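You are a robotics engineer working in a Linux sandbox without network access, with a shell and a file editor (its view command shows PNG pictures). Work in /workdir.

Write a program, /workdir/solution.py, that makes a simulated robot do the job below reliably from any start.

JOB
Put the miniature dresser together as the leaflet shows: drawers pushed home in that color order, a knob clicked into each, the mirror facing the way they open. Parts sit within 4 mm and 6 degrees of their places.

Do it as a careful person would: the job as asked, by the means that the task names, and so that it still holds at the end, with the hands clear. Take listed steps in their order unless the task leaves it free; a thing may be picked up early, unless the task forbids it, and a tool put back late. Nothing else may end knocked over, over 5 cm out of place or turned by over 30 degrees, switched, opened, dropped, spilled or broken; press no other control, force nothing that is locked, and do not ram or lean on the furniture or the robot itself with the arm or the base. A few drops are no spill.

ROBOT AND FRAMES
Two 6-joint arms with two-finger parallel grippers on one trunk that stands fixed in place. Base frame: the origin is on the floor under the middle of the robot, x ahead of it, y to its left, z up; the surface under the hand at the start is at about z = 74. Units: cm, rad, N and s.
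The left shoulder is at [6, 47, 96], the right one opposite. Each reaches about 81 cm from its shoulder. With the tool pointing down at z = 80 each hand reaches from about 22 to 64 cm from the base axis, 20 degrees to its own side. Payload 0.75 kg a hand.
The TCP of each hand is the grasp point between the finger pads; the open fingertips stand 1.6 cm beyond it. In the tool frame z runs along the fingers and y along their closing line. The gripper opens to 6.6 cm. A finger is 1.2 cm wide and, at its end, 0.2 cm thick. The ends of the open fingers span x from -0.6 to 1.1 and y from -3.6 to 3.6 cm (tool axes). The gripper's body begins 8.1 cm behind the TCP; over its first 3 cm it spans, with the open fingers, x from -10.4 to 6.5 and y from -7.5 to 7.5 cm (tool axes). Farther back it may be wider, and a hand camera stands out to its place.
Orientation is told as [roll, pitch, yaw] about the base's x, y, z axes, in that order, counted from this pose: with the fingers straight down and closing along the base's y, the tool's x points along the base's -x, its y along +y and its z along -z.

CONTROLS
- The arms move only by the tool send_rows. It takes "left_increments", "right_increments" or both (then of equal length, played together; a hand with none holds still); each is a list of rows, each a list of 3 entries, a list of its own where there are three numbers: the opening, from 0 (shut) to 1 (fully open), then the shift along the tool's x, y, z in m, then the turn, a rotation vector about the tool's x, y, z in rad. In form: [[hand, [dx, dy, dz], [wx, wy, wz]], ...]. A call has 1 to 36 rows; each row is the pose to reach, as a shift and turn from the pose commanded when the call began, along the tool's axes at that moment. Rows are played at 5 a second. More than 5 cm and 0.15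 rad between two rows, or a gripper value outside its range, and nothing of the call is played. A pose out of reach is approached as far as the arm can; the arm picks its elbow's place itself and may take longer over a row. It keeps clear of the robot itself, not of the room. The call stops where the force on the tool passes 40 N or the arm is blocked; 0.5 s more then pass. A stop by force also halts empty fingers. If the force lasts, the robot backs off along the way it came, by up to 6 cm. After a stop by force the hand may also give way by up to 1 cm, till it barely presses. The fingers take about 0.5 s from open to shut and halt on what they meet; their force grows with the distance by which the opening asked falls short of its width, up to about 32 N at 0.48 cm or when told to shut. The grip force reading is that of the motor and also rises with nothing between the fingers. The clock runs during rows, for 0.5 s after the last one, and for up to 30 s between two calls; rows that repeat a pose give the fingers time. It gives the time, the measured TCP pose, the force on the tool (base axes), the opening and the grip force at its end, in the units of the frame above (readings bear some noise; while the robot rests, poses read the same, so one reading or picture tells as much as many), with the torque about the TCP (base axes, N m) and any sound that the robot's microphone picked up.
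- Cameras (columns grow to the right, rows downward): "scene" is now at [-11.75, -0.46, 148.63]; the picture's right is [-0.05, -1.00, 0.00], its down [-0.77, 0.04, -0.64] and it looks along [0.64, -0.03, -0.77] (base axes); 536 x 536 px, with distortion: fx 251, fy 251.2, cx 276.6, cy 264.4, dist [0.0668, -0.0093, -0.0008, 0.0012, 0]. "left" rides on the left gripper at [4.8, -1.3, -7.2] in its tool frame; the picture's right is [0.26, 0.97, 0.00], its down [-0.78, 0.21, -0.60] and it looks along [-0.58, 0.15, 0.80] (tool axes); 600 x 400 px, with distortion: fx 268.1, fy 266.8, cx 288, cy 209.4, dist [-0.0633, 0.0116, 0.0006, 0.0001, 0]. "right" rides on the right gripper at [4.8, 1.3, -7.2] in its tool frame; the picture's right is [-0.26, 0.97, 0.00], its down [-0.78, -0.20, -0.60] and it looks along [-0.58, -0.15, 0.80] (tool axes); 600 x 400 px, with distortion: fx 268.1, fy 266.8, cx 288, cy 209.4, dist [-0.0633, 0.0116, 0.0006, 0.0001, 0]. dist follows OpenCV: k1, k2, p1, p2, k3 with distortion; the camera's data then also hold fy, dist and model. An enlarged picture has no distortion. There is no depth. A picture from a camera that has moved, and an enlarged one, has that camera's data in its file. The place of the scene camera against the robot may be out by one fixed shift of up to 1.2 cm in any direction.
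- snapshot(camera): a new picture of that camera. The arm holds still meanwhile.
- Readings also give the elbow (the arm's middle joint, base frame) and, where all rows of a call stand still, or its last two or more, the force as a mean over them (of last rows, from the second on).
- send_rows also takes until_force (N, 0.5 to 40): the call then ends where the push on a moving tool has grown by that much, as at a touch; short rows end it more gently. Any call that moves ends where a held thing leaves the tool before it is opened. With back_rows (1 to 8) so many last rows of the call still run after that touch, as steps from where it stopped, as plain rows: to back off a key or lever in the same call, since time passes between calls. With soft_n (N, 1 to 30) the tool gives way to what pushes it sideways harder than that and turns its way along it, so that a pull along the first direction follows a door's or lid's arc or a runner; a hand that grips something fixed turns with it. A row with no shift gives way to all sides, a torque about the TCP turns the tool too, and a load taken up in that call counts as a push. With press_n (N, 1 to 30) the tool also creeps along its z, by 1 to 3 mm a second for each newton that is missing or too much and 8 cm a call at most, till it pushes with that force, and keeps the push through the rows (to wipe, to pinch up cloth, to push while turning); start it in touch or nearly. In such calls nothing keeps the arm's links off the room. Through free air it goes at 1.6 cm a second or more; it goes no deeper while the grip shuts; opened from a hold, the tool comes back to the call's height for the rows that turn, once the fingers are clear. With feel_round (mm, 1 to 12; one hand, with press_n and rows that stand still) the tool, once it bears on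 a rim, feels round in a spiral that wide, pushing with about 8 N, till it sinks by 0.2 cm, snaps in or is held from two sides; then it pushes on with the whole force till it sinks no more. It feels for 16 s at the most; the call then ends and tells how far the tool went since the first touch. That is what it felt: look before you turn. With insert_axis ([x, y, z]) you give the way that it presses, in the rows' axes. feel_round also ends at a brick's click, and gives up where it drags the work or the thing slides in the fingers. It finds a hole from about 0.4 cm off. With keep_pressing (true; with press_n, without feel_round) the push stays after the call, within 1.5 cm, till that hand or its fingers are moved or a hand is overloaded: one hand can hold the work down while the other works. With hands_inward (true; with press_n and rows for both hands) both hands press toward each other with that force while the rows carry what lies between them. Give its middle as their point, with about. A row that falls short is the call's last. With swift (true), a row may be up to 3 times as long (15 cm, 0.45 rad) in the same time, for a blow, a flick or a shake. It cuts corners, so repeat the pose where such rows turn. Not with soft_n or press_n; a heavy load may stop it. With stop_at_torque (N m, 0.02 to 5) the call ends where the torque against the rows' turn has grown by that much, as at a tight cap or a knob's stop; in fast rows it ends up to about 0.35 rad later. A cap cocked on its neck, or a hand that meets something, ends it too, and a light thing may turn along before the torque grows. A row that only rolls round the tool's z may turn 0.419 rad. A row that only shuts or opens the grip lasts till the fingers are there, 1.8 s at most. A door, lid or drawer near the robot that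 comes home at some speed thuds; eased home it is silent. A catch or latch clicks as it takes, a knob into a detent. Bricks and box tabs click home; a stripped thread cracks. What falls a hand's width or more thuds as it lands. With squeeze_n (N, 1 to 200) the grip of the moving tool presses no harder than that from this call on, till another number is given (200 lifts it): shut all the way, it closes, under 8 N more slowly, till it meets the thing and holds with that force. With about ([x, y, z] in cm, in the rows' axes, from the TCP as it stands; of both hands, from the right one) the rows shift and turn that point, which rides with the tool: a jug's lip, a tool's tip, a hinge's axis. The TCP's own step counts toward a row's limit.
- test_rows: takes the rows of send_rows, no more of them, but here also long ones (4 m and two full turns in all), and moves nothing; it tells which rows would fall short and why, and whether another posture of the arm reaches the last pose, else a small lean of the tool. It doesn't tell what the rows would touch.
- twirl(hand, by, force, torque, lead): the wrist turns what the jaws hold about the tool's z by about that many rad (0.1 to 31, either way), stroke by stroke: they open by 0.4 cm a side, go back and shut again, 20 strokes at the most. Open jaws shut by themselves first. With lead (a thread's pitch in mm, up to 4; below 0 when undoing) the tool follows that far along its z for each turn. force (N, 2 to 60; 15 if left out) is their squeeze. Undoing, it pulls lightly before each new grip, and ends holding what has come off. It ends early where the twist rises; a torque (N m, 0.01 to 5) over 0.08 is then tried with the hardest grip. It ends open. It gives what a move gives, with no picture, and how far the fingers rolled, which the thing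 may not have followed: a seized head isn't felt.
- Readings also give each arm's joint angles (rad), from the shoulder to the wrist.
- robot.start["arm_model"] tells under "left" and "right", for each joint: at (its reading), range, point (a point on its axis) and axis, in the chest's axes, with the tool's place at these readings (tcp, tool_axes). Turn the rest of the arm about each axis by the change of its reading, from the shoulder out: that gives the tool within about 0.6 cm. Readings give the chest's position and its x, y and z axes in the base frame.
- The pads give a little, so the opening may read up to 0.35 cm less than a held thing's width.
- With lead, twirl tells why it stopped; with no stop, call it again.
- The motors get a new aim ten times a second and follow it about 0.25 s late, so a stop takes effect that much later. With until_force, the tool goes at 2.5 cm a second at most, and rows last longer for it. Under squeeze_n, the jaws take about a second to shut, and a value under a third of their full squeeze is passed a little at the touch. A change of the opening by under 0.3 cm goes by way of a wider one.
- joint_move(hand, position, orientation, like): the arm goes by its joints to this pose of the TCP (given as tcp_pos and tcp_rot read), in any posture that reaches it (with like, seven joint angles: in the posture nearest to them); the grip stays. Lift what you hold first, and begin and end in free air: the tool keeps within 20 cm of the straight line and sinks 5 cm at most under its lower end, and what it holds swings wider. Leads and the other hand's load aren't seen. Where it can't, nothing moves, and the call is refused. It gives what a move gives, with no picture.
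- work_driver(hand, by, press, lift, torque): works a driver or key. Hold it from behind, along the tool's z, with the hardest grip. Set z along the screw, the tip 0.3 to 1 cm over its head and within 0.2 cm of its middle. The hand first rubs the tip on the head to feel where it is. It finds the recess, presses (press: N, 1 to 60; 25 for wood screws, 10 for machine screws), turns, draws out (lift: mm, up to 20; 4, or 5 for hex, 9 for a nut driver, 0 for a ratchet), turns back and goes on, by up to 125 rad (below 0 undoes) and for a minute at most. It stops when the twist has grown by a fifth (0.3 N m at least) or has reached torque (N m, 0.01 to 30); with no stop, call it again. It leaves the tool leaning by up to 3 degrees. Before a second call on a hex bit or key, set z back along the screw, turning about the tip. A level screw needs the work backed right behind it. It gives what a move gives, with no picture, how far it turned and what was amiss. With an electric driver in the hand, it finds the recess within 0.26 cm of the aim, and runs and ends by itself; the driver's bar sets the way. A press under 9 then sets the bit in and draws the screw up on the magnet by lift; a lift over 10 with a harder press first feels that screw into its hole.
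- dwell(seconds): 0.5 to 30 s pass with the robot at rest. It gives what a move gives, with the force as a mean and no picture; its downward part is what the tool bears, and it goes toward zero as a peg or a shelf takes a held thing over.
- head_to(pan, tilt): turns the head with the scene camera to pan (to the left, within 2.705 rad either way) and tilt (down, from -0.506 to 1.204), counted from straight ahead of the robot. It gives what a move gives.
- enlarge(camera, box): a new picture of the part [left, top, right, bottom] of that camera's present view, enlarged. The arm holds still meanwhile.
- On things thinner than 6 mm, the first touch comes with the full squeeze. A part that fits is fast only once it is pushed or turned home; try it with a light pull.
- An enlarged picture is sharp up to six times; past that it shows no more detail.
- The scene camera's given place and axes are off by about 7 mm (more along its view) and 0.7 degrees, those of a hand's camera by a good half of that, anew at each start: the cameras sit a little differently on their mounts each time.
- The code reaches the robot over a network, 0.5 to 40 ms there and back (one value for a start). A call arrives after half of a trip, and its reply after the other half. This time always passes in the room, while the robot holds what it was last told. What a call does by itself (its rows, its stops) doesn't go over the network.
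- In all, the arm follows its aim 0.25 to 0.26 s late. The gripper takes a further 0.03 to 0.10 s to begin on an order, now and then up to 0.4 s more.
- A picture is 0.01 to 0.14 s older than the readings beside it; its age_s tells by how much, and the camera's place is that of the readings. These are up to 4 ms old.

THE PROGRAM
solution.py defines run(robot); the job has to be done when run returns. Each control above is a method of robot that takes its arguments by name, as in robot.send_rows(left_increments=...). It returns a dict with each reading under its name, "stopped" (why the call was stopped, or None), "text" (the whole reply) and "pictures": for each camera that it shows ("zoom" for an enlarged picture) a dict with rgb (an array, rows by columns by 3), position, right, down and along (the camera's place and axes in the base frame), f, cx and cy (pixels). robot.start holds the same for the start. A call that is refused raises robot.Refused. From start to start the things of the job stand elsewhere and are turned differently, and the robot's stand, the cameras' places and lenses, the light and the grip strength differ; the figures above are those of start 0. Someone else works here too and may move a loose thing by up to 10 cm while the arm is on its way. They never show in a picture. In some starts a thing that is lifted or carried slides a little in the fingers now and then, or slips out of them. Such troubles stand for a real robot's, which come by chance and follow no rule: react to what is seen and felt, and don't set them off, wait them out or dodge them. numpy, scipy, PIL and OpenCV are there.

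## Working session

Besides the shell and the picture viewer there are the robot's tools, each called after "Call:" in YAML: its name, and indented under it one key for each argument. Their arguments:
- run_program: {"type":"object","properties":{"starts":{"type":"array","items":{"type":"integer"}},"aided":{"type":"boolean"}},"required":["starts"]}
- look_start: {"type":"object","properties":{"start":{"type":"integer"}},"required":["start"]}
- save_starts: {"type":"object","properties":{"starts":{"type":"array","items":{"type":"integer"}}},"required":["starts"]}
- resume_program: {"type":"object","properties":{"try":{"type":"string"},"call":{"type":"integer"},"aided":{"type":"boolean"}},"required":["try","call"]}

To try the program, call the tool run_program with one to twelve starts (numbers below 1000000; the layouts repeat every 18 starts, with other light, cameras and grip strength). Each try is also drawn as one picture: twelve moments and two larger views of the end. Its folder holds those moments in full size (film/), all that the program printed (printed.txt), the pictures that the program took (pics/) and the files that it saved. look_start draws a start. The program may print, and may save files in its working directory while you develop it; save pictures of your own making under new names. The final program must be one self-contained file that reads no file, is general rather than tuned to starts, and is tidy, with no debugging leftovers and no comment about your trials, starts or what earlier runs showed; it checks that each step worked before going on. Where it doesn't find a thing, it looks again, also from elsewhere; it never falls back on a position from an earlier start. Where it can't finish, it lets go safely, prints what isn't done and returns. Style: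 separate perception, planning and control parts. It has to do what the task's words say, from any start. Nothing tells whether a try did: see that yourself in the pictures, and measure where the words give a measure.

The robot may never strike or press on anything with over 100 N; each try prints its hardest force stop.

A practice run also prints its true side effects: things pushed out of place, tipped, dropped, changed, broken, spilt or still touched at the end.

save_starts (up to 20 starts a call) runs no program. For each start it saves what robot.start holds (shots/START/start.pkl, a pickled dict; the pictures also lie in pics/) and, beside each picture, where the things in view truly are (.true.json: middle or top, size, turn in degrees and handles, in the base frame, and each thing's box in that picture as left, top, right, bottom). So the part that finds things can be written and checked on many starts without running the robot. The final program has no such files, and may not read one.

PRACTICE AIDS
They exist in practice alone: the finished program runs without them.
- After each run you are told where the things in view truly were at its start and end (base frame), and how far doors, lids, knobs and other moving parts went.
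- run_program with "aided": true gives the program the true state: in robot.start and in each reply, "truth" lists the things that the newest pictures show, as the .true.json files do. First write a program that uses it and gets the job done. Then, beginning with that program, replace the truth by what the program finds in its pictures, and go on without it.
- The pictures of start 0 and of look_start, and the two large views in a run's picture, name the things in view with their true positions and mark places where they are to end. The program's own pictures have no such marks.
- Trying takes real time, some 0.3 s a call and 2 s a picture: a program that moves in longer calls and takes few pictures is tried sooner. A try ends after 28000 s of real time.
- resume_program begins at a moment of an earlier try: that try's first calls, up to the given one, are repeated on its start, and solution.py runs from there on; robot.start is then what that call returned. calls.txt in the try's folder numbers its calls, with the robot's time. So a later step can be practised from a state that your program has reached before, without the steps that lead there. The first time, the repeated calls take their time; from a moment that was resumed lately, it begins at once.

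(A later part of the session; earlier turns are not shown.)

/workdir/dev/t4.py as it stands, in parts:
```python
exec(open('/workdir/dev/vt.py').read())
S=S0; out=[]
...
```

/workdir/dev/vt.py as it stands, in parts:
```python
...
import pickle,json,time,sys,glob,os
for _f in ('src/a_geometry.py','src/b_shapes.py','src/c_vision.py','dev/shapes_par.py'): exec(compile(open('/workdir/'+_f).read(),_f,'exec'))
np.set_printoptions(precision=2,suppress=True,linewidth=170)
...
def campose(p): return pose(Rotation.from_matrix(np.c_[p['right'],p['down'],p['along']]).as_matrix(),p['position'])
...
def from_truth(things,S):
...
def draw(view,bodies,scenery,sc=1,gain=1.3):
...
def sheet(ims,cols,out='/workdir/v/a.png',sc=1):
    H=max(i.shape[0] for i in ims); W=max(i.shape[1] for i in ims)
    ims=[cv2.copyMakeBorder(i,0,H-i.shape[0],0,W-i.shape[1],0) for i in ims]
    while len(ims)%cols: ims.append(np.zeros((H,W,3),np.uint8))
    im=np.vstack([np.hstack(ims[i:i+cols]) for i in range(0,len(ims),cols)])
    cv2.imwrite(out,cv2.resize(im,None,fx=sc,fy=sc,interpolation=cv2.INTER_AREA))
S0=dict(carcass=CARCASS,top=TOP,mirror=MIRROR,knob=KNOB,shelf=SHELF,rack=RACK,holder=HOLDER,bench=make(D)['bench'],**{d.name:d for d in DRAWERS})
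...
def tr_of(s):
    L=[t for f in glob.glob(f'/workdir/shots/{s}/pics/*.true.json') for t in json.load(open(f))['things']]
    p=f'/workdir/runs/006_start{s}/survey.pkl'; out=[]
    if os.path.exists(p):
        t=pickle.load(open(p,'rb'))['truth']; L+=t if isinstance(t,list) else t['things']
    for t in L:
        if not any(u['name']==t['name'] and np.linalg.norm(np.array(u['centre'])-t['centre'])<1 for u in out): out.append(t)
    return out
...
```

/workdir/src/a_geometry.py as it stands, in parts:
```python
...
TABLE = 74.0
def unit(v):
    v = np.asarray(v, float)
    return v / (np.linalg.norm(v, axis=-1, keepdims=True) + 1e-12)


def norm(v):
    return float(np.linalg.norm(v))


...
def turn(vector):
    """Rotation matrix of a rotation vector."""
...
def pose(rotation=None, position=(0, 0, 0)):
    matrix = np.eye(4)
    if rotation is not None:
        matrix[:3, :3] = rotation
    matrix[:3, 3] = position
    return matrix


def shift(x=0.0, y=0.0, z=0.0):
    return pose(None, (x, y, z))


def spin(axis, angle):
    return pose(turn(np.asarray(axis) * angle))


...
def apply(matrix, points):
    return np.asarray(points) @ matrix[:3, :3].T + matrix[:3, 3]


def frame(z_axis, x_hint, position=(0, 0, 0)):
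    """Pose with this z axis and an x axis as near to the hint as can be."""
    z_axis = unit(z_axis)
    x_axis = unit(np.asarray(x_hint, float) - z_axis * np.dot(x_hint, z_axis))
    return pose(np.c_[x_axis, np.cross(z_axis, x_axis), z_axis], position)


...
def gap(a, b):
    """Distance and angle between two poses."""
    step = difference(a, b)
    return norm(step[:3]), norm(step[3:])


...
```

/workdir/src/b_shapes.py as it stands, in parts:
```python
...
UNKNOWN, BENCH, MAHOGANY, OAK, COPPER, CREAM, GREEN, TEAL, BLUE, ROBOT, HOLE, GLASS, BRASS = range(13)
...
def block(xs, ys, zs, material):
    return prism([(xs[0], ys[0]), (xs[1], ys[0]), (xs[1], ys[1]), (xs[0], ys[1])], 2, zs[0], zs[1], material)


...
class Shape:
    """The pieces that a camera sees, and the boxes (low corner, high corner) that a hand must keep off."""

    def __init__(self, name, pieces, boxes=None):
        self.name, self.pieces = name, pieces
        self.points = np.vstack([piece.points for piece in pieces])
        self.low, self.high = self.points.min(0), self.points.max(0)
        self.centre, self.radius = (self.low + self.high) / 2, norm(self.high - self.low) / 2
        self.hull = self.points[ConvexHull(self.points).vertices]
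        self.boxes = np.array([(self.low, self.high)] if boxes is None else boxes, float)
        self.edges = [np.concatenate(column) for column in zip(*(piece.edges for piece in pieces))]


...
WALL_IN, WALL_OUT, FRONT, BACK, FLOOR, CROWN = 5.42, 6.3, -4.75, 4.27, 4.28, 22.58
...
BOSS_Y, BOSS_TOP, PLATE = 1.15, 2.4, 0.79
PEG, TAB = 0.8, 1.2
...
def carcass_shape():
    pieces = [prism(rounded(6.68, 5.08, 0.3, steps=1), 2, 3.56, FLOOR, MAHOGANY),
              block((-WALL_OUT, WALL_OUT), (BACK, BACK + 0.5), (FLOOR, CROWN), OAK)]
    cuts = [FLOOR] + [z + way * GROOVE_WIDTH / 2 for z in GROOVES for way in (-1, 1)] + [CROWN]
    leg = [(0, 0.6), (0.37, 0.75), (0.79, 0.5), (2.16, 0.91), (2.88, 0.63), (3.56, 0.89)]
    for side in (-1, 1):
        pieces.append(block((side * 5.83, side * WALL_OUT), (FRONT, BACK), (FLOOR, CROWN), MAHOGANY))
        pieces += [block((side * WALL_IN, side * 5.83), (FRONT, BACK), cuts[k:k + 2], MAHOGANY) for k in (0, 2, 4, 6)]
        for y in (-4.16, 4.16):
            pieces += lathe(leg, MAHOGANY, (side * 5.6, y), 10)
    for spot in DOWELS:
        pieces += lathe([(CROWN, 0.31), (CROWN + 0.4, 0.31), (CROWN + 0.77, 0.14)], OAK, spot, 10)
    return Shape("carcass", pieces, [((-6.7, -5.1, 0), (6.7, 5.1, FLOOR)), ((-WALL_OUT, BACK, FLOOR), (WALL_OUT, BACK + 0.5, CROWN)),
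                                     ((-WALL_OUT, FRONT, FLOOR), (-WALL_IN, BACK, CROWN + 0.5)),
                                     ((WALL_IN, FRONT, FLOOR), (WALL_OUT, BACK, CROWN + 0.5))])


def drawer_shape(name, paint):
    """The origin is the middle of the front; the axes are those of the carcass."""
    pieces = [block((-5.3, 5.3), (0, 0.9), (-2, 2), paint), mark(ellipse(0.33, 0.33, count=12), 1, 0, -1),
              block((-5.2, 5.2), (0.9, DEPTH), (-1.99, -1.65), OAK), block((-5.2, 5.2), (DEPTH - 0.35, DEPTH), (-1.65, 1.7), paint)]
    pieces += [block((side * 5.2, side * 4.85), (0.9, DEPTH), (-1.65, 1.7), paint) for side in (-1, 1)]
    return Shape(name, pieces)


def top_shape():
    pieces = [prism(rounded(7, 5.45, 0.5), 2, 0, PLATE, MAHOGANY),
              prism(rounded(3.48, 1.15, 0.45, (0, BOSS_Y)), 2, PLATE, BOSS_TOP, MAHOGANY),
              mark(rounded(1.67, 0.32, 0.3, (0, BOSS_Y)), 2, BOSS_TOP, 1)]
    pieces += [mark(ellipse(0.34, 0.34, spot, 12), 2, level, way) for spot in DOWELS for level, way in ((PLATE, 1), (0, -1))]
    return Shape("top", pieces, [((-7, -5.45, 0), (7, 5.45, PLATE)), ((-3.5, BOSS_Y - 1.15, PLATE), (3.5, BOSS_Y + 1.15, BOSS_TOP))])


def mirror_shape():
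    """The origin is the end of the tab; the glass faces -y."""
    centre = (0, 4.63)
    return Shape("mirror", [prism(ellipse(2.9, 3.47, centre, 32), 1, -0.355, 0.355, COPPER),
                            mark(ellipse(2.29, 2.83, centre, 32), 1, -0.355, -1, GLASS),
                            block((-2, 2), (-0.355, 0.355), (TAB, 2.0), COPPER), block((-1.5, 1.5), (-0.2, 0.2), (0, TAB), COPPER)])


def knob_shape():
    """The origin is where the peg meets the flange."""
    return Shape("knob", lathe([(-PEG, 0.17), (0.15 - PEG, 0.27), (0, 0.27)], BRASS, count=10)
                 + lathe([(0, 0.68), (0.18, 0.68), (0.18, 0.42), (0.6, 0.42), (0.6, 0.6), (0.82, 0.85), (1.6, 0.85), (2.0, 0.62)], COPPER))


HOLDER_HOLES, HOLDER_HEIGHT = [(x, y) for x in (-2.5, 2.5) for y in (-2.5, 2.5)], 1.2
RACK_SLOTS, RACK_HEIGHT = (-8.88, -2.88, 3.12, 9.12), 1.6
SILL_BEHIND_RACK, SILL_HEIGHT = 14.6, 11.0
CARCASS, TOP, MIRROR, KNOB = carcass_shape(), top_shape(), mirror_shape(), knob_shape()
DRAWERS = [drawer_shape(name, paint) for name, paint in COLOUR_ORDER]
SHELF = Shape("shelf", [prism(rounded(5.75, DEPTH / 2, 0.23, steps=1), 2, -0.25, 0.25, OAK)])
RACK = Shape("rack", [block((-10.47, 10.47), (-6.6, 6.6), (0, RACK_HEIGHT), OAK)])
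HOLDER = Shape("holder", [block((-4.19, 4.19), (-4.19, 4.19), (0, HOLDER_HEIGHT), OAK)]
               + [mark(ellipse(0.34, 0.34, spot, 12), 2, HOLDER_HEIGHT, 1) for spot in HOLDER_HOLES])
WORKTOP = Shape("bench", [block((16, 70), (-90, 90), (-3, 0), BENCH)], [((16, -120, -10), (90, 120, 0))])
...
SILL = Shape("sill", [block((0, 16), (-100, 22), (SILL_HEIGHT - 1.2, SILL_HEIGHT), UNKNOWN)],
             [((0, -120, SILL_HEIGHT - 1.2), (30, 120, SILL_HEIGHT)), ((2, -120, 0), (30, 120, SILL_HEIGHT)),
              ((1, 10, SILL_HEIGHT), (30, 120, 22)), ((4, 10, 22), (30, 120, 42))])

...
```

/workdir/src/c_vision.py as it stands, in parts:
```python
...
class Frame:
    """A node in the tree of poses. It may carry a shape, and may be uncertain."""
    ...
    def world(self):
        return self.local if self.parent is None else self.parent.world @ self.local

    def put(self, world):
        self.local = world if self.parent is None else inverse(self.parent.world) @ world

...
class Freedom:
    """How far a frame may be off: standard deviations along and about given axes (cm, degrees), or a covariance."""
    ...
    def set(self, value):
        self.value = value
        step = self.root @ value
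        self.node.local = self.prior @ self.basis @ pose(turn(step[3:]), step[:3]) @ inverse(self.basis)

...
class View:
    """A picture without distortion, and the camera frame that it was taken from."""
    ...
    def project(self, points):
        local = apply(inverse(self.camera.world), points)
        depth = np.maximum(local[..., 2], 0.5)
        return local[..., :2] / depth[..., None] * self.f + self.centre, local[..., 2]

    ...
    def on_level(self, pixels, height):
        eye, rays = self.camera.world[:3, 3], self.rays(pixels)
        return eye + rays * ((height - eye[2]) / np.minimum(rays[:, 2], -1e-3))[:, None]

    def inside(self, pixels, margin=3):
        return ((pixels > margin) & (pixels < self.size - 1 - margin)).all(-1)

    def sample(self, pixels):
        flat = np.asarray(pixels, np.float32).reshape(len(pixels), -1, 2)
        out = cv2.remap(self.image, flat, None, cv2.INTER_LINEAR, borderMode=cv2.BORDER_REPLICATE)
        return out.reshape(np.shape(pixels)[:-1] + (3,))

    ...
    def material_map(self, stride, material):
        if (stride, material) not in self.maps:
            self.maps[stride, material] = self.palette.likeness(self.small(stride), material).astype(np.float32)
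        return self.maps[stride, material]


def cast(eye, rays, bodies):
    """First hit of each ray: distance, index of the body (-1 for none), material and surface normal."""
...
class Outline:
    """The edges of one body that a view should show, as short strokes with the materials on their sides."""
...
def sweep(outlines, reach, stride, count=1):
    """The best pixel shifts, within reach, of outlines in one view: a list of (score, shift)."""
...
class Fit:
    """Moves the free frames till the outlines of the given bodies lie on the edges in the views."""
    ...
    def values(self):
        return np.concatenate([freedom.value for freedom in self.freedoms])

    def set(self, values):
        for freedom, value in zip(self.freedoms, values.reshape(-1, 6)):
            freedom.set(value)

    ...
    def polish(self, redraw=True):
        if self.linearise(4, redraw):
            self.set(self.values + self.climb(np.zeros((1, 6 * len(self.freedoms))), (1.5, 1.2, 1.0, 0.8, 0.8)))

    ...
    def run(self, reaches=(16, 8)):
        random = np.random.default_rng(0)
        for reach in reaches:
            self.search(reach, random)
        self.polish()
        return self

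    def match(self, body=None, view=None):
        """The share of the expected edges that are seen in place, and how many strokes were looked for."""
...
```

```bash
cd /workdir; python - <<'E'
s=open('src/b_shapes.py').read()
s=s.replace("((1, 10, SILL_HEIGHT), (30, 120, 22)), ((4, 10, 22), (30, 120, 42))])","((0, 11, SILL_HEIGHT), (30, 120, 20)), ((1.5, 11, 20), (30, 120, 30)), ((3.5, 11, 30), (30, 120, 41))])")
# stances, paints and symmetry live with the shape
s=s.replace('''    """The pieces that a camera sees, and the boxes (low corner, high corner) that a hand must keep off."""

    def __init__(self, name, pieces, boxes=None):
        self.name, self.pieces = name, pieces
''','''    """The pieces that a camera sees, and the boxes (low corner, high corner) that a hand must keep off.

    A stance is a way of resting on the bench: the shape's own direction that then points up, and the
    angle after which it looks the same again when it is turned on the spot. The usual stances come first.
    """

    def __init__(self, name, pieces, boxes=None, stances=(), usual=1):
        self.name, self.pieces, self.stances, self.usual = name, pieces, stances, usual
        self.paint = max({piece.material for piece in pieces}, key=lambda m: sum(p.radius for p in pieces if p.material == m))
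''')
s=s.replace('''((WALL_IN, FRONT, FLOOR), (WALL_OUT, BACK, CROWN + 0.5))])''','''((WALL_IN, FRONT, FLOOR), (WALL_OUT, BACK, CROWN + 0.5))],
                 stances=[(up, 360) for up in (Z, -Y, X, -X, Y)])''')
s=s.replace('''    return Shape(name, pieces)
''','''    return Shape(name, pieces, stances=[(up, 360) for up in (-Y, Z, -Z, X, -X, Y)])
''')
s=s.replace('''(3.5, BOSS_Y + 1.15, BOSS_TOP))])''','''(3.5, BOSS_Y + 1.15, BOSS_TOP))],
                 stances=[(Z, 360), (unit((0, 0.285, -1)), 360), (-Z, 360)])''')
s=s.replace('''block((-1.5, 1.5), (-0.2, 0.2), (0, TAB), COPPER)])''','''block((-1.5, 1.5), (-0.2, 0.2), (0, TAB), COPPER)],
                 stances=[(-Y, 360), (Y, 360)], usual=2)''')
s=s.replace('''(1.6, 0.85), (2.0, 0.62)], COPPER))''','''(1.6, 0.85), (2.0, 0.62)], COPPER),
                 stances=[(Z, 0), (-Z, 0), (unit((1, 0, 0.2)), 360)], usual=3)''')
s=s.replace('''2, -0.25, 0.25, OAK)])''','''2, -0.25, 0.25, OAK)], stances=[(Z, 180)])''')
s=s.replace('''(0, RACK_HEIGHT), OAK)])''','''(0, RACK_HEIGHT), OAK)], stances=[(Z, 360)])''')
s=s.replace('''1) for spot in HOLDER_HOLES])''','''1) for spot in HOLDER_HOLES], stances=[(Z, 90)])''')
open('src/b_shapes.py','w').write(s)
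E
cat > src/d_finding.py <<'E'


# ======================================================================================
# Perception: colours, and finding the parts
# ======================================================================================

class Palette:
    """Tells how much a colour looks like a material, with the bench top as the white balance."""

    BENCH_RGB = np.array([170.0, 152.0, 105.0])
    # For each material: (log brightness, log red/green, log green/blue) from dark to bright, and the two spreads.
    TONES = {
        BENCH: ([(4.3, 0.14, 0.42), (4.9, 0.11, 0.35), (5.15, 0.10, 0.33)], (0.025, 0.04)),
        MAHOGANY: ([(2.6, 0.7, 0.4), (3.4, 0.62, 0.59), (4.0, 0.48, 0.44), (4.55, 0.38, 0.3)], (0.06, 0.11)),
        OAK: ([(3.1, 0.4, 0.72), (4.0, 0.34, 0.79), (4.8, 0.22, 0.54), (5.1, 0.19, 0.5)], (0.035, 0.07)),
        COPPER: ([(3.5, 0.75, 0.96), (3.9, 0.66, 0.88), (4.45, 0.49, 0.57), (5.2, 0.39, 0.44)], (0.045, 0.08)),
        CREAM: ([(4.2, 0.08, 0.31), (5.4, 0.03, 0.21), (5.7, 0.02, 0.16)], (0.025, 0.04)),
        GREEN: ([(3.3, -0.26, 0.46), (4.3, -0.22, 0.42), (5.4, -0.2, 0.27)], (0.035, 0.06)),
        TEAL: ([(2.7, -0.75, 0.1), (3.8, -1.0, 0.14), (5.0, -0.82, 0.05)], (0.14, 0.06)),
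        BLUE: ([(2.5, -0.2, -0.3), (3.4, -0.44, -0.39), (4.8, -0.45, -0.36)], (0.06, 0.06)),
        ROBOT: ([(2.3, 0.0, 0.07), (4.3, 0.0, 0.07)], (0.07, 0.1)),
        HOLE: ([(2.2, 0.4, 0.15), (3.9, 0.2, 0.3)], (0.5, 0.5)),
        GLASS: ([(4.3, 0.08, 0.32), (5.2, 0.0, 0.18)], (0.06, 0.1)),
        BRASS: ([(3.3, 0.4, 0.8), (5.3, 0.3, 0.6)], (0.2, 0.3)),
        UNKNOWN: ([(2.0, 0.0, 0.0), (6.0, 0.0, 0.0)], (9.0, 9.0)),
    }
    LEVELS = np.arange(2.0, 6.0, 0.05)

    def __init__(self, bench_rgb):
        self.gain = (self.BENCH_RGB / bench_rgb).astype(np.float32)
        self.table = np.zeros((len(self.TONES), len(self.LEVELS), 5), np.float32)
        for material, (knots, spreads) in self.TONES.items():
            levels, reds, greens = np.array(knots).T
            grain = 1.5 / np.exp(self.LEVELS)
            beyond = (self.LEVELS - np.clip(self.LEVELS, levels[0], levels[-1])) / 0.15
            self.table[material] = np.c_[np.interp(self.LEVELS, levels, reds), np.interp(self.LEVELS, levels, greens),
                                         np.hypot(spreads[0], grain), np.hypot(spreads[1], grain), beyond ** 2]

    def likeness(self, colours, material):
        logs = np.log(colours * self.gain + 8)
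        level = np.clip((logs.mean(-1) - self.LEVELS[0]) / 0.05, 0, len(self.LEVELS) - 1).astype(int)
        red, green, red_spread, green_spread, miss = np.moveaxis(self.table[material, level], -1, 0)
        miss = miss + ((logs[..., 0] - logs[..., 1] - red) / red_spread) ** 2 + ((logs[..., 1] - logs[..., 2] - green) / green_spread) ** 2
        return np.exp(-0.25 * np.maximum(miss - 2, 0))

    @classmethod
    def of_bench(cls, colours):
        """The palette for a set of colours of which the bench top makes up the largest part."""
        logs = np.log(colours + 8) @ np.array([[1, -1, 0], [0, 1, -1], [0.1, 0.1, 0.1]]).T
        logs, colours = (values[(logs[:, 0] > -0.05) & (logs[:, 1] > 0.1)] for values in (logs, colours))
        if len(logs) < 40:
            return None
        near = np.linalg.norm(logs[::len(logs) // 200 + 1, None] - logs, axis=2) < 0.06
        return cls(np.median(colours[near[near.sum(1).argmax()]], 0))


def pixel_grid(low, high, step):
    return np.stack(np.meshgrid(np.arange(low[0], high[0], step), np.arange(low[1], high[1], step)), -1).astype(float)


def stitch(pictures):
    """One wide picture from enlarged pictures of the same camera."""
    f = pictures[0]["f"]
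    corners = np.array([(np.array([(0, 0), p["rgb"].shape[1::-1]]) - (p["cx"], p["cy"])) * f / p["f"] for p in pictures])
    low, high = np.ceil([corners[:, 0, 0].min(), corners[:, 0, 1].max()]), np.floor([corners[:, 1, 0].max(), corners[:, 1, 1].min()])
    width, height = (high - low).astype(int)
    nearest = np.abs(np.arange(width)[:, None] + low[0] - corners[:, :, 0].mean(1)).argmin(1)
    rgb = np.zeros((height, width, 3), np.uint8)
    for k, p in enumerate(pictures):
        scale = p["f"] / f
        warp = np.c_[np.eye(2) * scale, (low + 0.5) * scale + (p["cx"] - 0.5, p["cy"] - 0.5)]
        tile = cv2.warpAffine(np.asarray(p["rgb"]), warp, (width, height), flags=cv2.INTER_CUBIC | cv2.WARP_INVERSE_MAP, borderMode=cv2.BORDER_REPLICATE)
        rgb[:, nearest == k] = tile[:, nearest == k]
    return {"rgb": rgb, "f": f, "cx": -low[0], "cy": -low[1]}


def resting(shape, up, yaw, spot, level=TABLE):
    """The pose of a shape that rests with its own direction `up` upward and its middle over the spot."""
    rotation = turn(Z * yaw) @ frame(up, X if abs(up[0]) < 0.5 else Y)[:3, :3].T
    middle = rotation @ shape.centre
    return pose(rotation, (spot[0] - middle[0], spot[1] - middle[1], level - (shape.hull @ rotation[2]).min()))


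def sliding(node, shifts, yaw, slack=0.02):
    """The freedom of a thing that rests on the bench."""
    return Freedom(node, (shifts, shifts, slack), (5 * slack, 5 * slack, yaw))


def coverage(view, body, scenery):
    """How well the colours suit a body's visible faces, and what share of the body is in sight."""
    pixels, depths = view.project(apply(body.world, body.shape.hull))
    if depths.min() < 1:
        pixels = np.array([(0, 0), view.size])
    low, high = pixels.min(0), pixels.max(0)
    grid = pixel_grid(low, high, max(1.0, math.sqrt(np.prod(high - low) / 500))).reshape(-1, 2)
    eye, rays = view.camera.world[:3, 3], view.rays(grid)
    distance, owner, material, _ = cast(eye, rays, [body])
    whole = (owner == 0).sum()
    shown = np.flatnonzero((owner == 0) & view.inside(grid))
    shown = shown[cast(eye, rays[shown], [other for other in scenery if other is not body])[0] > distance[shown] - 0.05]
    if len(shown) < 8:
        return 0.0, 0.0
    return float(view.palette.likeness(view.sample(grid[shown, None])[:, 0], material[shown]).mean()), len(shown) / whole


def quality(fit, body):
    """From 0 to 1: how well edges and colours bear a fitted body out, in the views that show enough of it."""
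    scores, weights = [], []
    for view in fit.views:
        (edges, strokes), (colours, shown) = fit.match(body, view), coverage(view, body, fit.scenery)
        if strokes > 2.5 and shown > 0.12:
            scores.append(edges * (0.45 + 0.55 * colours))
            weights.append(strokes * shown)
    return float(np.average(scores, weights=weights)) if scores else None


class Search:
    """Looks in one view for parts whose place is not known, among the things that are."""

    GOOD = 0.6

    def __init__(self, view, scenery):
        self.view, self.scenery = view, scenery

    def seeds(self, shape, count, near=None, reach=None):
        """Pixels with much of a shape's colour that no known thing accounts for, on the bench or near a point."""
        view, stride = self.view, 3
        grid = pixel_grid((0, 0), view.size // stride, 1) * stride + (stride - 1) / 2
        evidence = view.material_map(stride, shape.paint) * (1 - view.material_map(stride, BENCH))
        spots = view.on_level(grid.reshape(-1, 2), TABLE + min(shape.radius / 2, 7))
        allowed = (spots[:, 0] > 14) & (spots[:, 0] < 70) & (np.abs(spots[:, 1]) < 62)
        if near is not None:
            allowed &= np.linalg.norm(spots[:, :2] - near[:2], axis=1) < reach + shape.radius
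        evidence = evidence * allowed.reshape(evidence.shape)
        ids = np.flatnonzero(evidence > 0.2)
        eye, known = view.camera.world[:3, 3], np.zeros(evidence.size, np.uint8)
        known[ids] = cast(eye, view.rays(grid.reshape(-1, 2)[ids]), [b for b in self.scenery if b.shape is not WORKTOP])[1] >= 0
        evidence[(cv2.dilate(known.reshape(evidence.shape), np.ones((3, 3), np.uint8)) > 0) | (evidence <= 0.2)] = 0
        if not evidence.any():
            return
        size = shape.radius * view.f / np.median(np.linalg.norm(spots[evidence.ravel() > 0] - eye, axis=1)) / stride
        density = cv2.GaussianBlur(evidence, (0, 0), 0.45 * size)
        if shape.radius < 3:
            density -= cv2.GaussianBlur(evidence, (0, 0), 1.6 * size)
        for _ in range(count):
            row, column = np.unravel_index(density.argmax(), density.shape)
            if density[row, column] < 0.04:
                return
            yield grid[row, column]
            cv2.circle(density, (int(column), int(row)), int(0.9 * size) + 1, 0, -1)

    def poses(self, shape, seed, stances, levels):
        """Every resting pose that puts the shape's middle on this pixel."""
        for (up, period), level in itertools.product(stances, levels):
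            height = apply(resting(shape, up, 0, (0, 0), level), shape.centre)[2]
            spot = self.view.on_level(seed, height)[0]
            for yaw in range(0, max(period, 1), 15 if shape.radius > 3 else 30):
                yield resting(shape, up, math.radians(yaw), spot, level)

    def best(self, part, poses, riders=(), fits=5, extra=()):
        """Sweep the view from each pose, fit the likeliest ones, leave the part at the best and give its quality."""
        view, bodies, trials = self.view, [part, *riders], []
        scenery = self.scenery + bodies
        for candidate in poses:
            part.put(candidate)
            size = part.shape.radius * view.f / norm(part.middle - view.camera.world[:3, 3])
            outlines = [o for o in (Outline(view, body, scenery, 70) for body in bodies) if len(o.edge) > 3]
            if outlines:
                score, step = sweep(outlines, 0.6 * size + 4, int(np.clip(size / 20, 1, 4)))[0]
                pixel = view.project(part.middle)[0] + step
                trials.append((score, shift(*(view.on_level(pixel, part.middle[2])[0] - part.middle)) @ candidate, size))
        best = (0.0, part.world)
        for _, candidate, size in sorted(trials, key=lambda trial: -trial[0])[:fits]:
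            part.put(candidate)
            reach = int(np.clip(size / 7, 4, 18))
            fit = Fit([view], bodies, [sliding(part, 0.12 * part.shape.radius, 9), *extra], scenery).run((reach, max(4, reach // 2)))
            best = max(best, (np.mean([quality(fit, body) or 0.0 for body in bodies]), part.world), key=lambda entry: entry[0])
            fit.set(0 * fit.values)
        part.put(best[1])
        return best[0]

    def find(self, part, near=None, reach=None, unusual=False, level_at=lambda spot: [TABLE], tries=4):
        """Put the part where the view shows it best; the quality of that, or 0 if it is not to be seen."""
        shape, best = part.shape, (0.0, part.world)
        stances = shape.stances if unusual else shape.stances[:shape.usual]
        for seed in self.seeds(shape, tries, near, reach):
            levels = level_at(self.view.on_level(seed, TABLE + 2)[0])
            score = self.best(part, self.poses(shape, seed, stances, levels), fits=4 + len(stances))
            best = max(best, (score, part.world), key=lambda entry: entry[0])
            if score > self.GOOD + 0.08:
                break
        part.put(best[1])
        return best[0]
E
python - <<'E'
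s=open('/workdir/dev/vt.py').read()
s=s.replace("'src/c_vision.py','dev/shapes_par.py'","'src/c_vision.py','src/d_finding.py','dev/shapes_par.py'")
open('/workdir/dev/vt.py','w').write(s)
E
cat > dev/t10.py <<'E'
exec(open('/workdir/dev/vt.py').read())
SLOT=pose(turn(-Z*np.pi/2)@turn(-X*np.pi/2))
ims=[]
for s in map(int,sys.argv[1:]):
    t0=time.time()
    d=pickle.load(open(f'runs/006_start{s}/survey.pkl','rb')); B=from_truth(tr_of(s),S0)
    cam=Frame(campose(d['full'])); v=View(stitch(d['tiles']),cam)
    g=pixel_grid((5,5),v.size-5,12).reshape(-1,2); P=v.on_level(g,74); k=(P[:,0]>24)&(P[:,0]<50)&(abs(P[:,1])<35)
    v.palette=Palette.of_bench(v.sample(g[k,None])[:,0])
    known=[Frame(np.eye(4),None,WORKTOP)]
    rack=Frame(np.eye(4),None,RACK); riders=[Frame(shift(x,0,4.65)@SLOT,rack,SHELF) for x in RACK_SLOTS[1:]]+[Frame(shift(RACK_SLOTS[0],0,.25)@spin(Z,-np.pi/2),rack,MIRROR)]
    S=Search(v,known)
    for seed in S.seeds(RACK,4):
        spot=v.on_level(seed,77)[0]
        q=S.best(rack,[resting(RACK,Z,0,spot)],riders,extra=[Freedom(cam,1,.7)])
        print(s,'rack',spot,round(q,2))
        if q>.55: break
    known+=[rack]+riders
    Fit([v],known[1:],[sliding(rack,1,3),Freedom(cam,1,.7)],known).run((14,7))
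    known.append(Frame(rack.world@shift(SILL_BEHIND_RACK),None,SILL))
    parts=[Frame(np.eye(4),None,sh) for sh in [CARCASS,*DRAWERS,TOP,HOLDER,KNOB,KNOB,KNOB,KNOB]]
    out=[]
    for p in parts:
        t=time.time(); hol=parts[6]
        q=Search(v,known).find(p,level_at=(lambda sp:[74,74.4,75.2] if norm((sp-hol.middle)[:2])<6 else [74]) if p.shape is KNOB else lambda sp:[74])
        out.append((p,q,time.time()-t))
        if q>.55: known.append(p)
    bodies=[b for b in known if b.shape not in (WORKTOP,SILL)]
    F=Fit([v],bodies,[Freedom(cam,1,.7)]+[sliding(b,1,2) for b in bodies if b.parent is None],known); F.polish(); F.polish()
    off=[b for b in B if b.name=='rack'][0].world[:3,3]-rack.world[:3,3]
    for p,q,t in out:
        c=[b for b in B if b.name==p.name]; e=min([(norm(b.middle-p.middle-off),np.degrees(gap(b.world,p.world)[1])) for b in c]) if c else (9,9)
        print('  %s q%.2f/%.2f e%.1f,%.0f t%.1f'%(p.name,q,quality(F,p) or 0,*e,t),end=';')
    print('\n',off,time.time()-t0)
    ims.append(draw(v,bodies,known))
sheet(ims,1)
E
python dev/t10.py 0 1 2
```

```text
0 rack [ 44.65 -19.97  77.  ] 0.85
  carcass q0.63/0.63 e0.1,0 t2.9;  cream q0.60/0.82 e0.2,0 t1.0;  green q0.60/0.66 e0.3,0 t0.9;  teal q0.60/0.61 e0.2,0 t1.0;  blue q0.61/0.56 e0.3,0 t1.1;  top q0.85/0.85 e0.2,0 t0.4;  holder q0.83/0.85 e0.1,90 t0.1;  knob q0.73/0.73 e0.1,15 t0.5;  knob q0.57/0.56 e0.1,13 t0.4;  knob q0.00/0.00 e86.8,15 t0.0;  knob q0.00/0.00 e86.8,15 t0.0;
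 [0.49 1.01 0.  ] 8.568199396133423
1 rack [ 44.59 -18.97  77.  ] 0.84
  carcass q0.62/0.63 e0.3,0 t2.9;  cream q0.56/0.58 e0.4,1 t1.0;  green q0.68/0.66 e0.5,0 t0.9;  teal q0.65/0.64 e0.5,1 t1.0;  blue q0.64/0.63 e0.3,0 t1.0;  top q0.83/0.82 e0.1,1 t0.3;  holder q0.89/0.90 e0.2,1 t0.1;  knob q0.70/0.70 e0.2,36 t0.8;  knob q0.54/0.00 e0.2,127 t0.8;  knob q0.54/0.00 e0.2,127 t0.8;  knob q0.54/0.00 e0.2,127 t0.8;
 [-0.42  0.67  0.  ] 10.73202896118164
2 rack [ 45.03 -28.34  77.  ] 0.86
  carcass q0.64/0.66 e0.1,0 t2.9;  cream q0.71/0.71 e0.1,0 t0.6;  green q0.51/0.00 e0.1,0 t0.9;  teal q0.51/0.00 e0.2,0 t1.1;  blue q0.63/0.62 e0.1,1 t1.1;  top q0.92/0.92 e0.1,0 t0.4;  holder q0.93/0.94 e0.1,0 t0.1;  knob q0.72/0.72 e0.0,32 t0.9;  knob q0.67/0.67 e0.0,25 t0.6;  knob q0.62/0.62 e0.0,159 t0.4;  knob q0.00/0.00 e84.3,25 t0.0;
 [ 0.16 -0.32  0.  ] 9.334355115890503
```

```bash
cd /workdir; cat >> dev/t10.py <<'E'
for p in parts: print(p.name,np.round(F.match(p),2),np.round(coverage(v,p,known),2))
im=draw(v,[p for p,q,t in out if q>.4],known,sc=2); sheet([im[:,300:2300]],1)
E
python dev/t10.py 1 | tail -12
```

```text
 [-0.42  0.67  0.  ] 12.057423830032349
carcass [  0.67 253.62] [0.89 0.96]
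cream [  0.62 136.46] [0.89 0.97]
green [  0.71 144.99] [0.89 1.  ]
teal [  0.69 126.74] [0.88 1.  ]
blue [  0.67 136.91] [0.88 1.  ]
top [  0.86 119.26] [0.91 0.99]
holder [ 0.92 83.94] [0.96 1.  ]
knob [ 0.82 29.97] [0.74 1.  ]
knob [0. 0.] [0.7 1. ]
knob [0. 0.] [0.7 1. ]
knob [0. 0.] [0.7 1. ]
```

View /workdir/v/a.png

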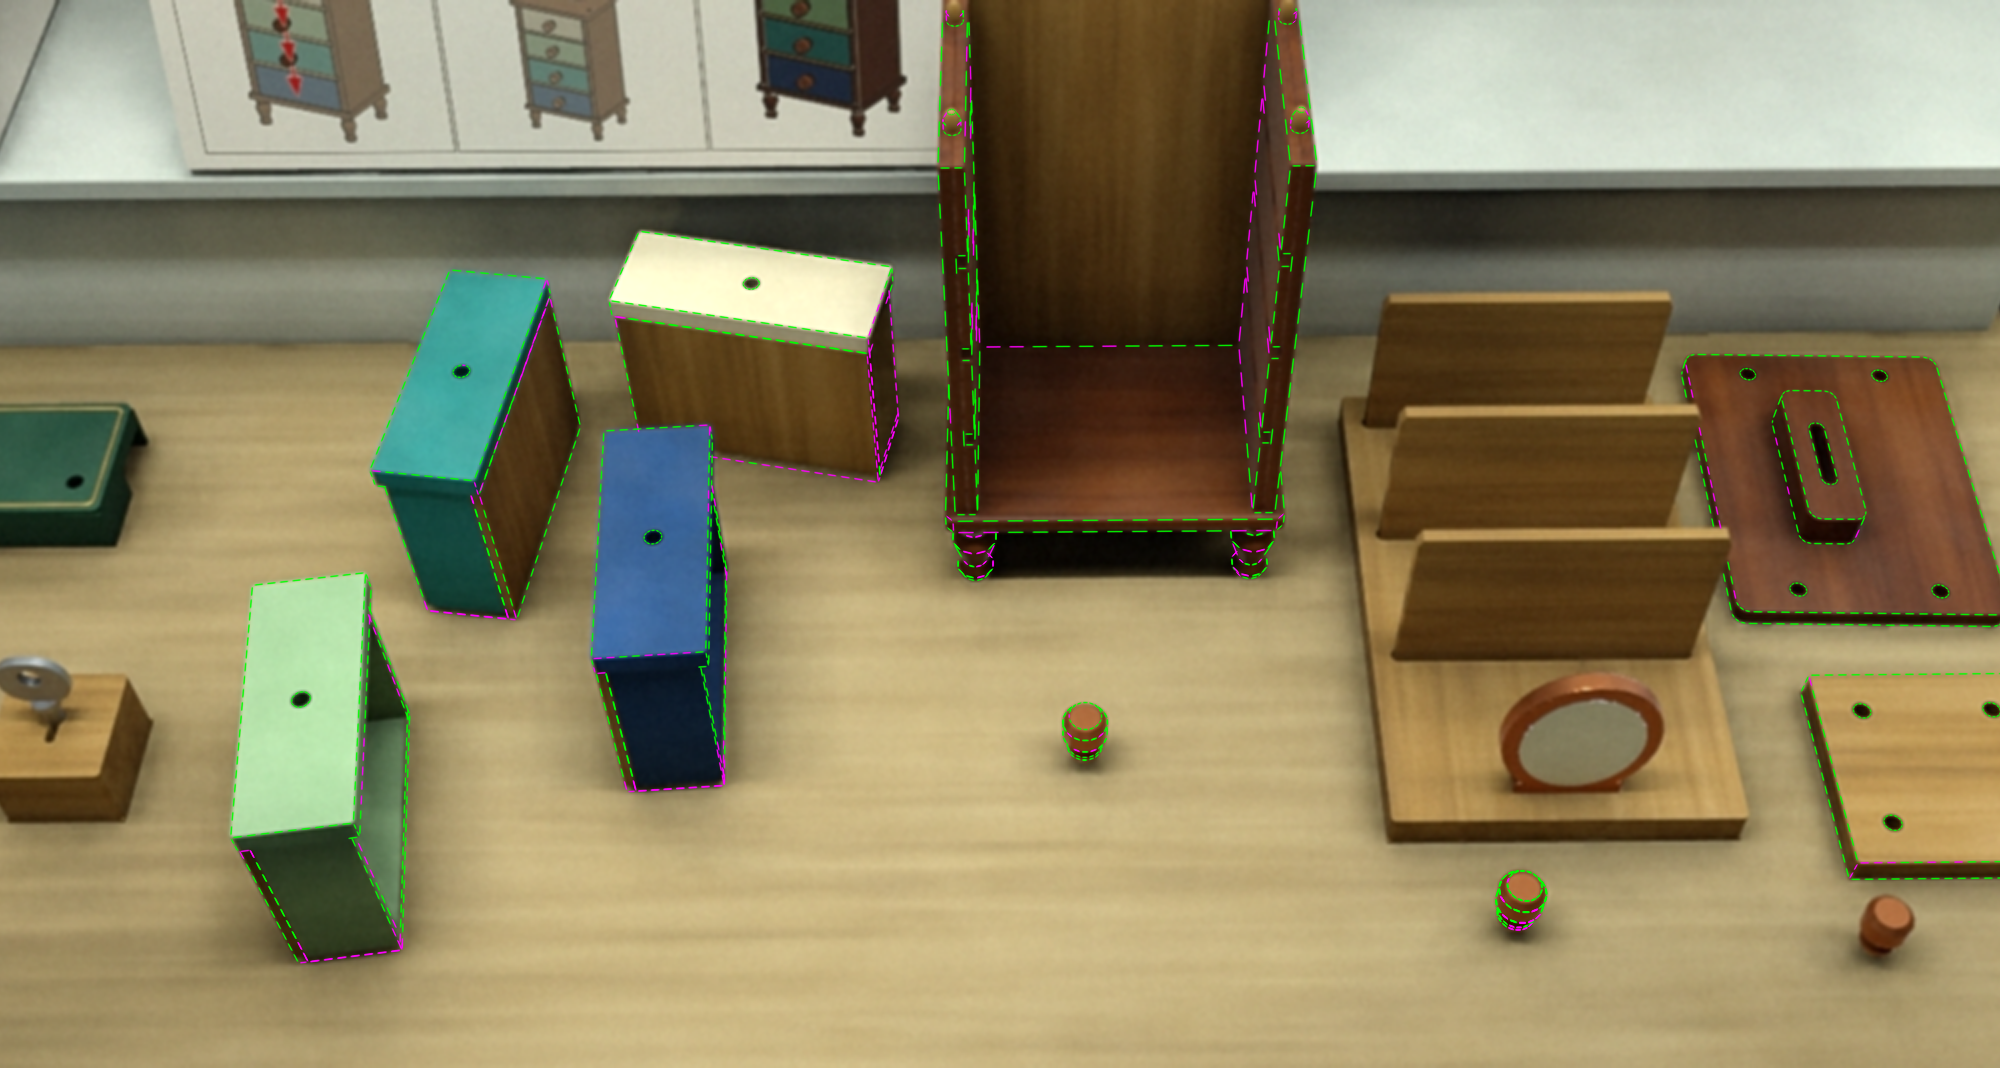

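```bash
cd /workdir; cat >> dev/t10.py <<'E'
for t in tr_of(s): print(t['name'],t['size'],t['foot_top_z'],t['tilt'])
ims=[]
for p,h in ((parts[2],90),(parts[1],90),(parts[7],20),(parts[8],20)):
    c=v.project(p.middle)[0].astype(int); k=480//(2*h)+0; k=3 if h>50 else 13
    for bodies in ([],[p]):
        im=draw(v,bodies,known,sc=k,gain=1.6); ims.append(im[(c[1]-h)*k:(c[1]+h)*k,(c[0]-h)*k:(c[0]+h)*k])
sheet(ims,4)
E
python dev/t10.py 1 | tail -16
```

```text
shelf board [11.5, 8.9, 0.5] [74.2, 83.1] 90
shelf board [11.5, 8.9, 0.5] [74.2, 83.1] 90
shelf board [11.5, 8.9, 0.5] [74.2, 83.1] 90
dresser top [14.0, 10.9, 2.4] [74.0, 76.4] 0
oval mirror [5.8, 0.8, 8.1] [74.3, 82.4] 0
blue drawer [10.6, 4.0, 8.9] [74.0, 82.9] 0
teal drawer [10.6, 4.0, 8.9] [74.0, 82.9] 0
green drawer [10.6, 4.0, 8.9] [74.0, 82.9] 0
cream drawer [10.6, 4.0, 8.9] [74.0, 82.9] 0
copper knob [1.7, 1.7, 2.8] [74.0, 76.7] 0
copper knob [1.7, 1.7, 2.8] [74.0, 76.7] 0
copper knob [1.7, 1.7, 2.8] [74.0, 76.7] 0
copper knob [1.7, 1.7, 2.8] [74.0, 76.7] 0
leaflet [42.0, 13.6, 29.0] [85.0, 114.0] 0
door key [2.6, 1.5, 6.7] [74.2, 80.9] 0
thumb nut [1.9, 1.9, 1.6] [74.0, 75.6] 0
```

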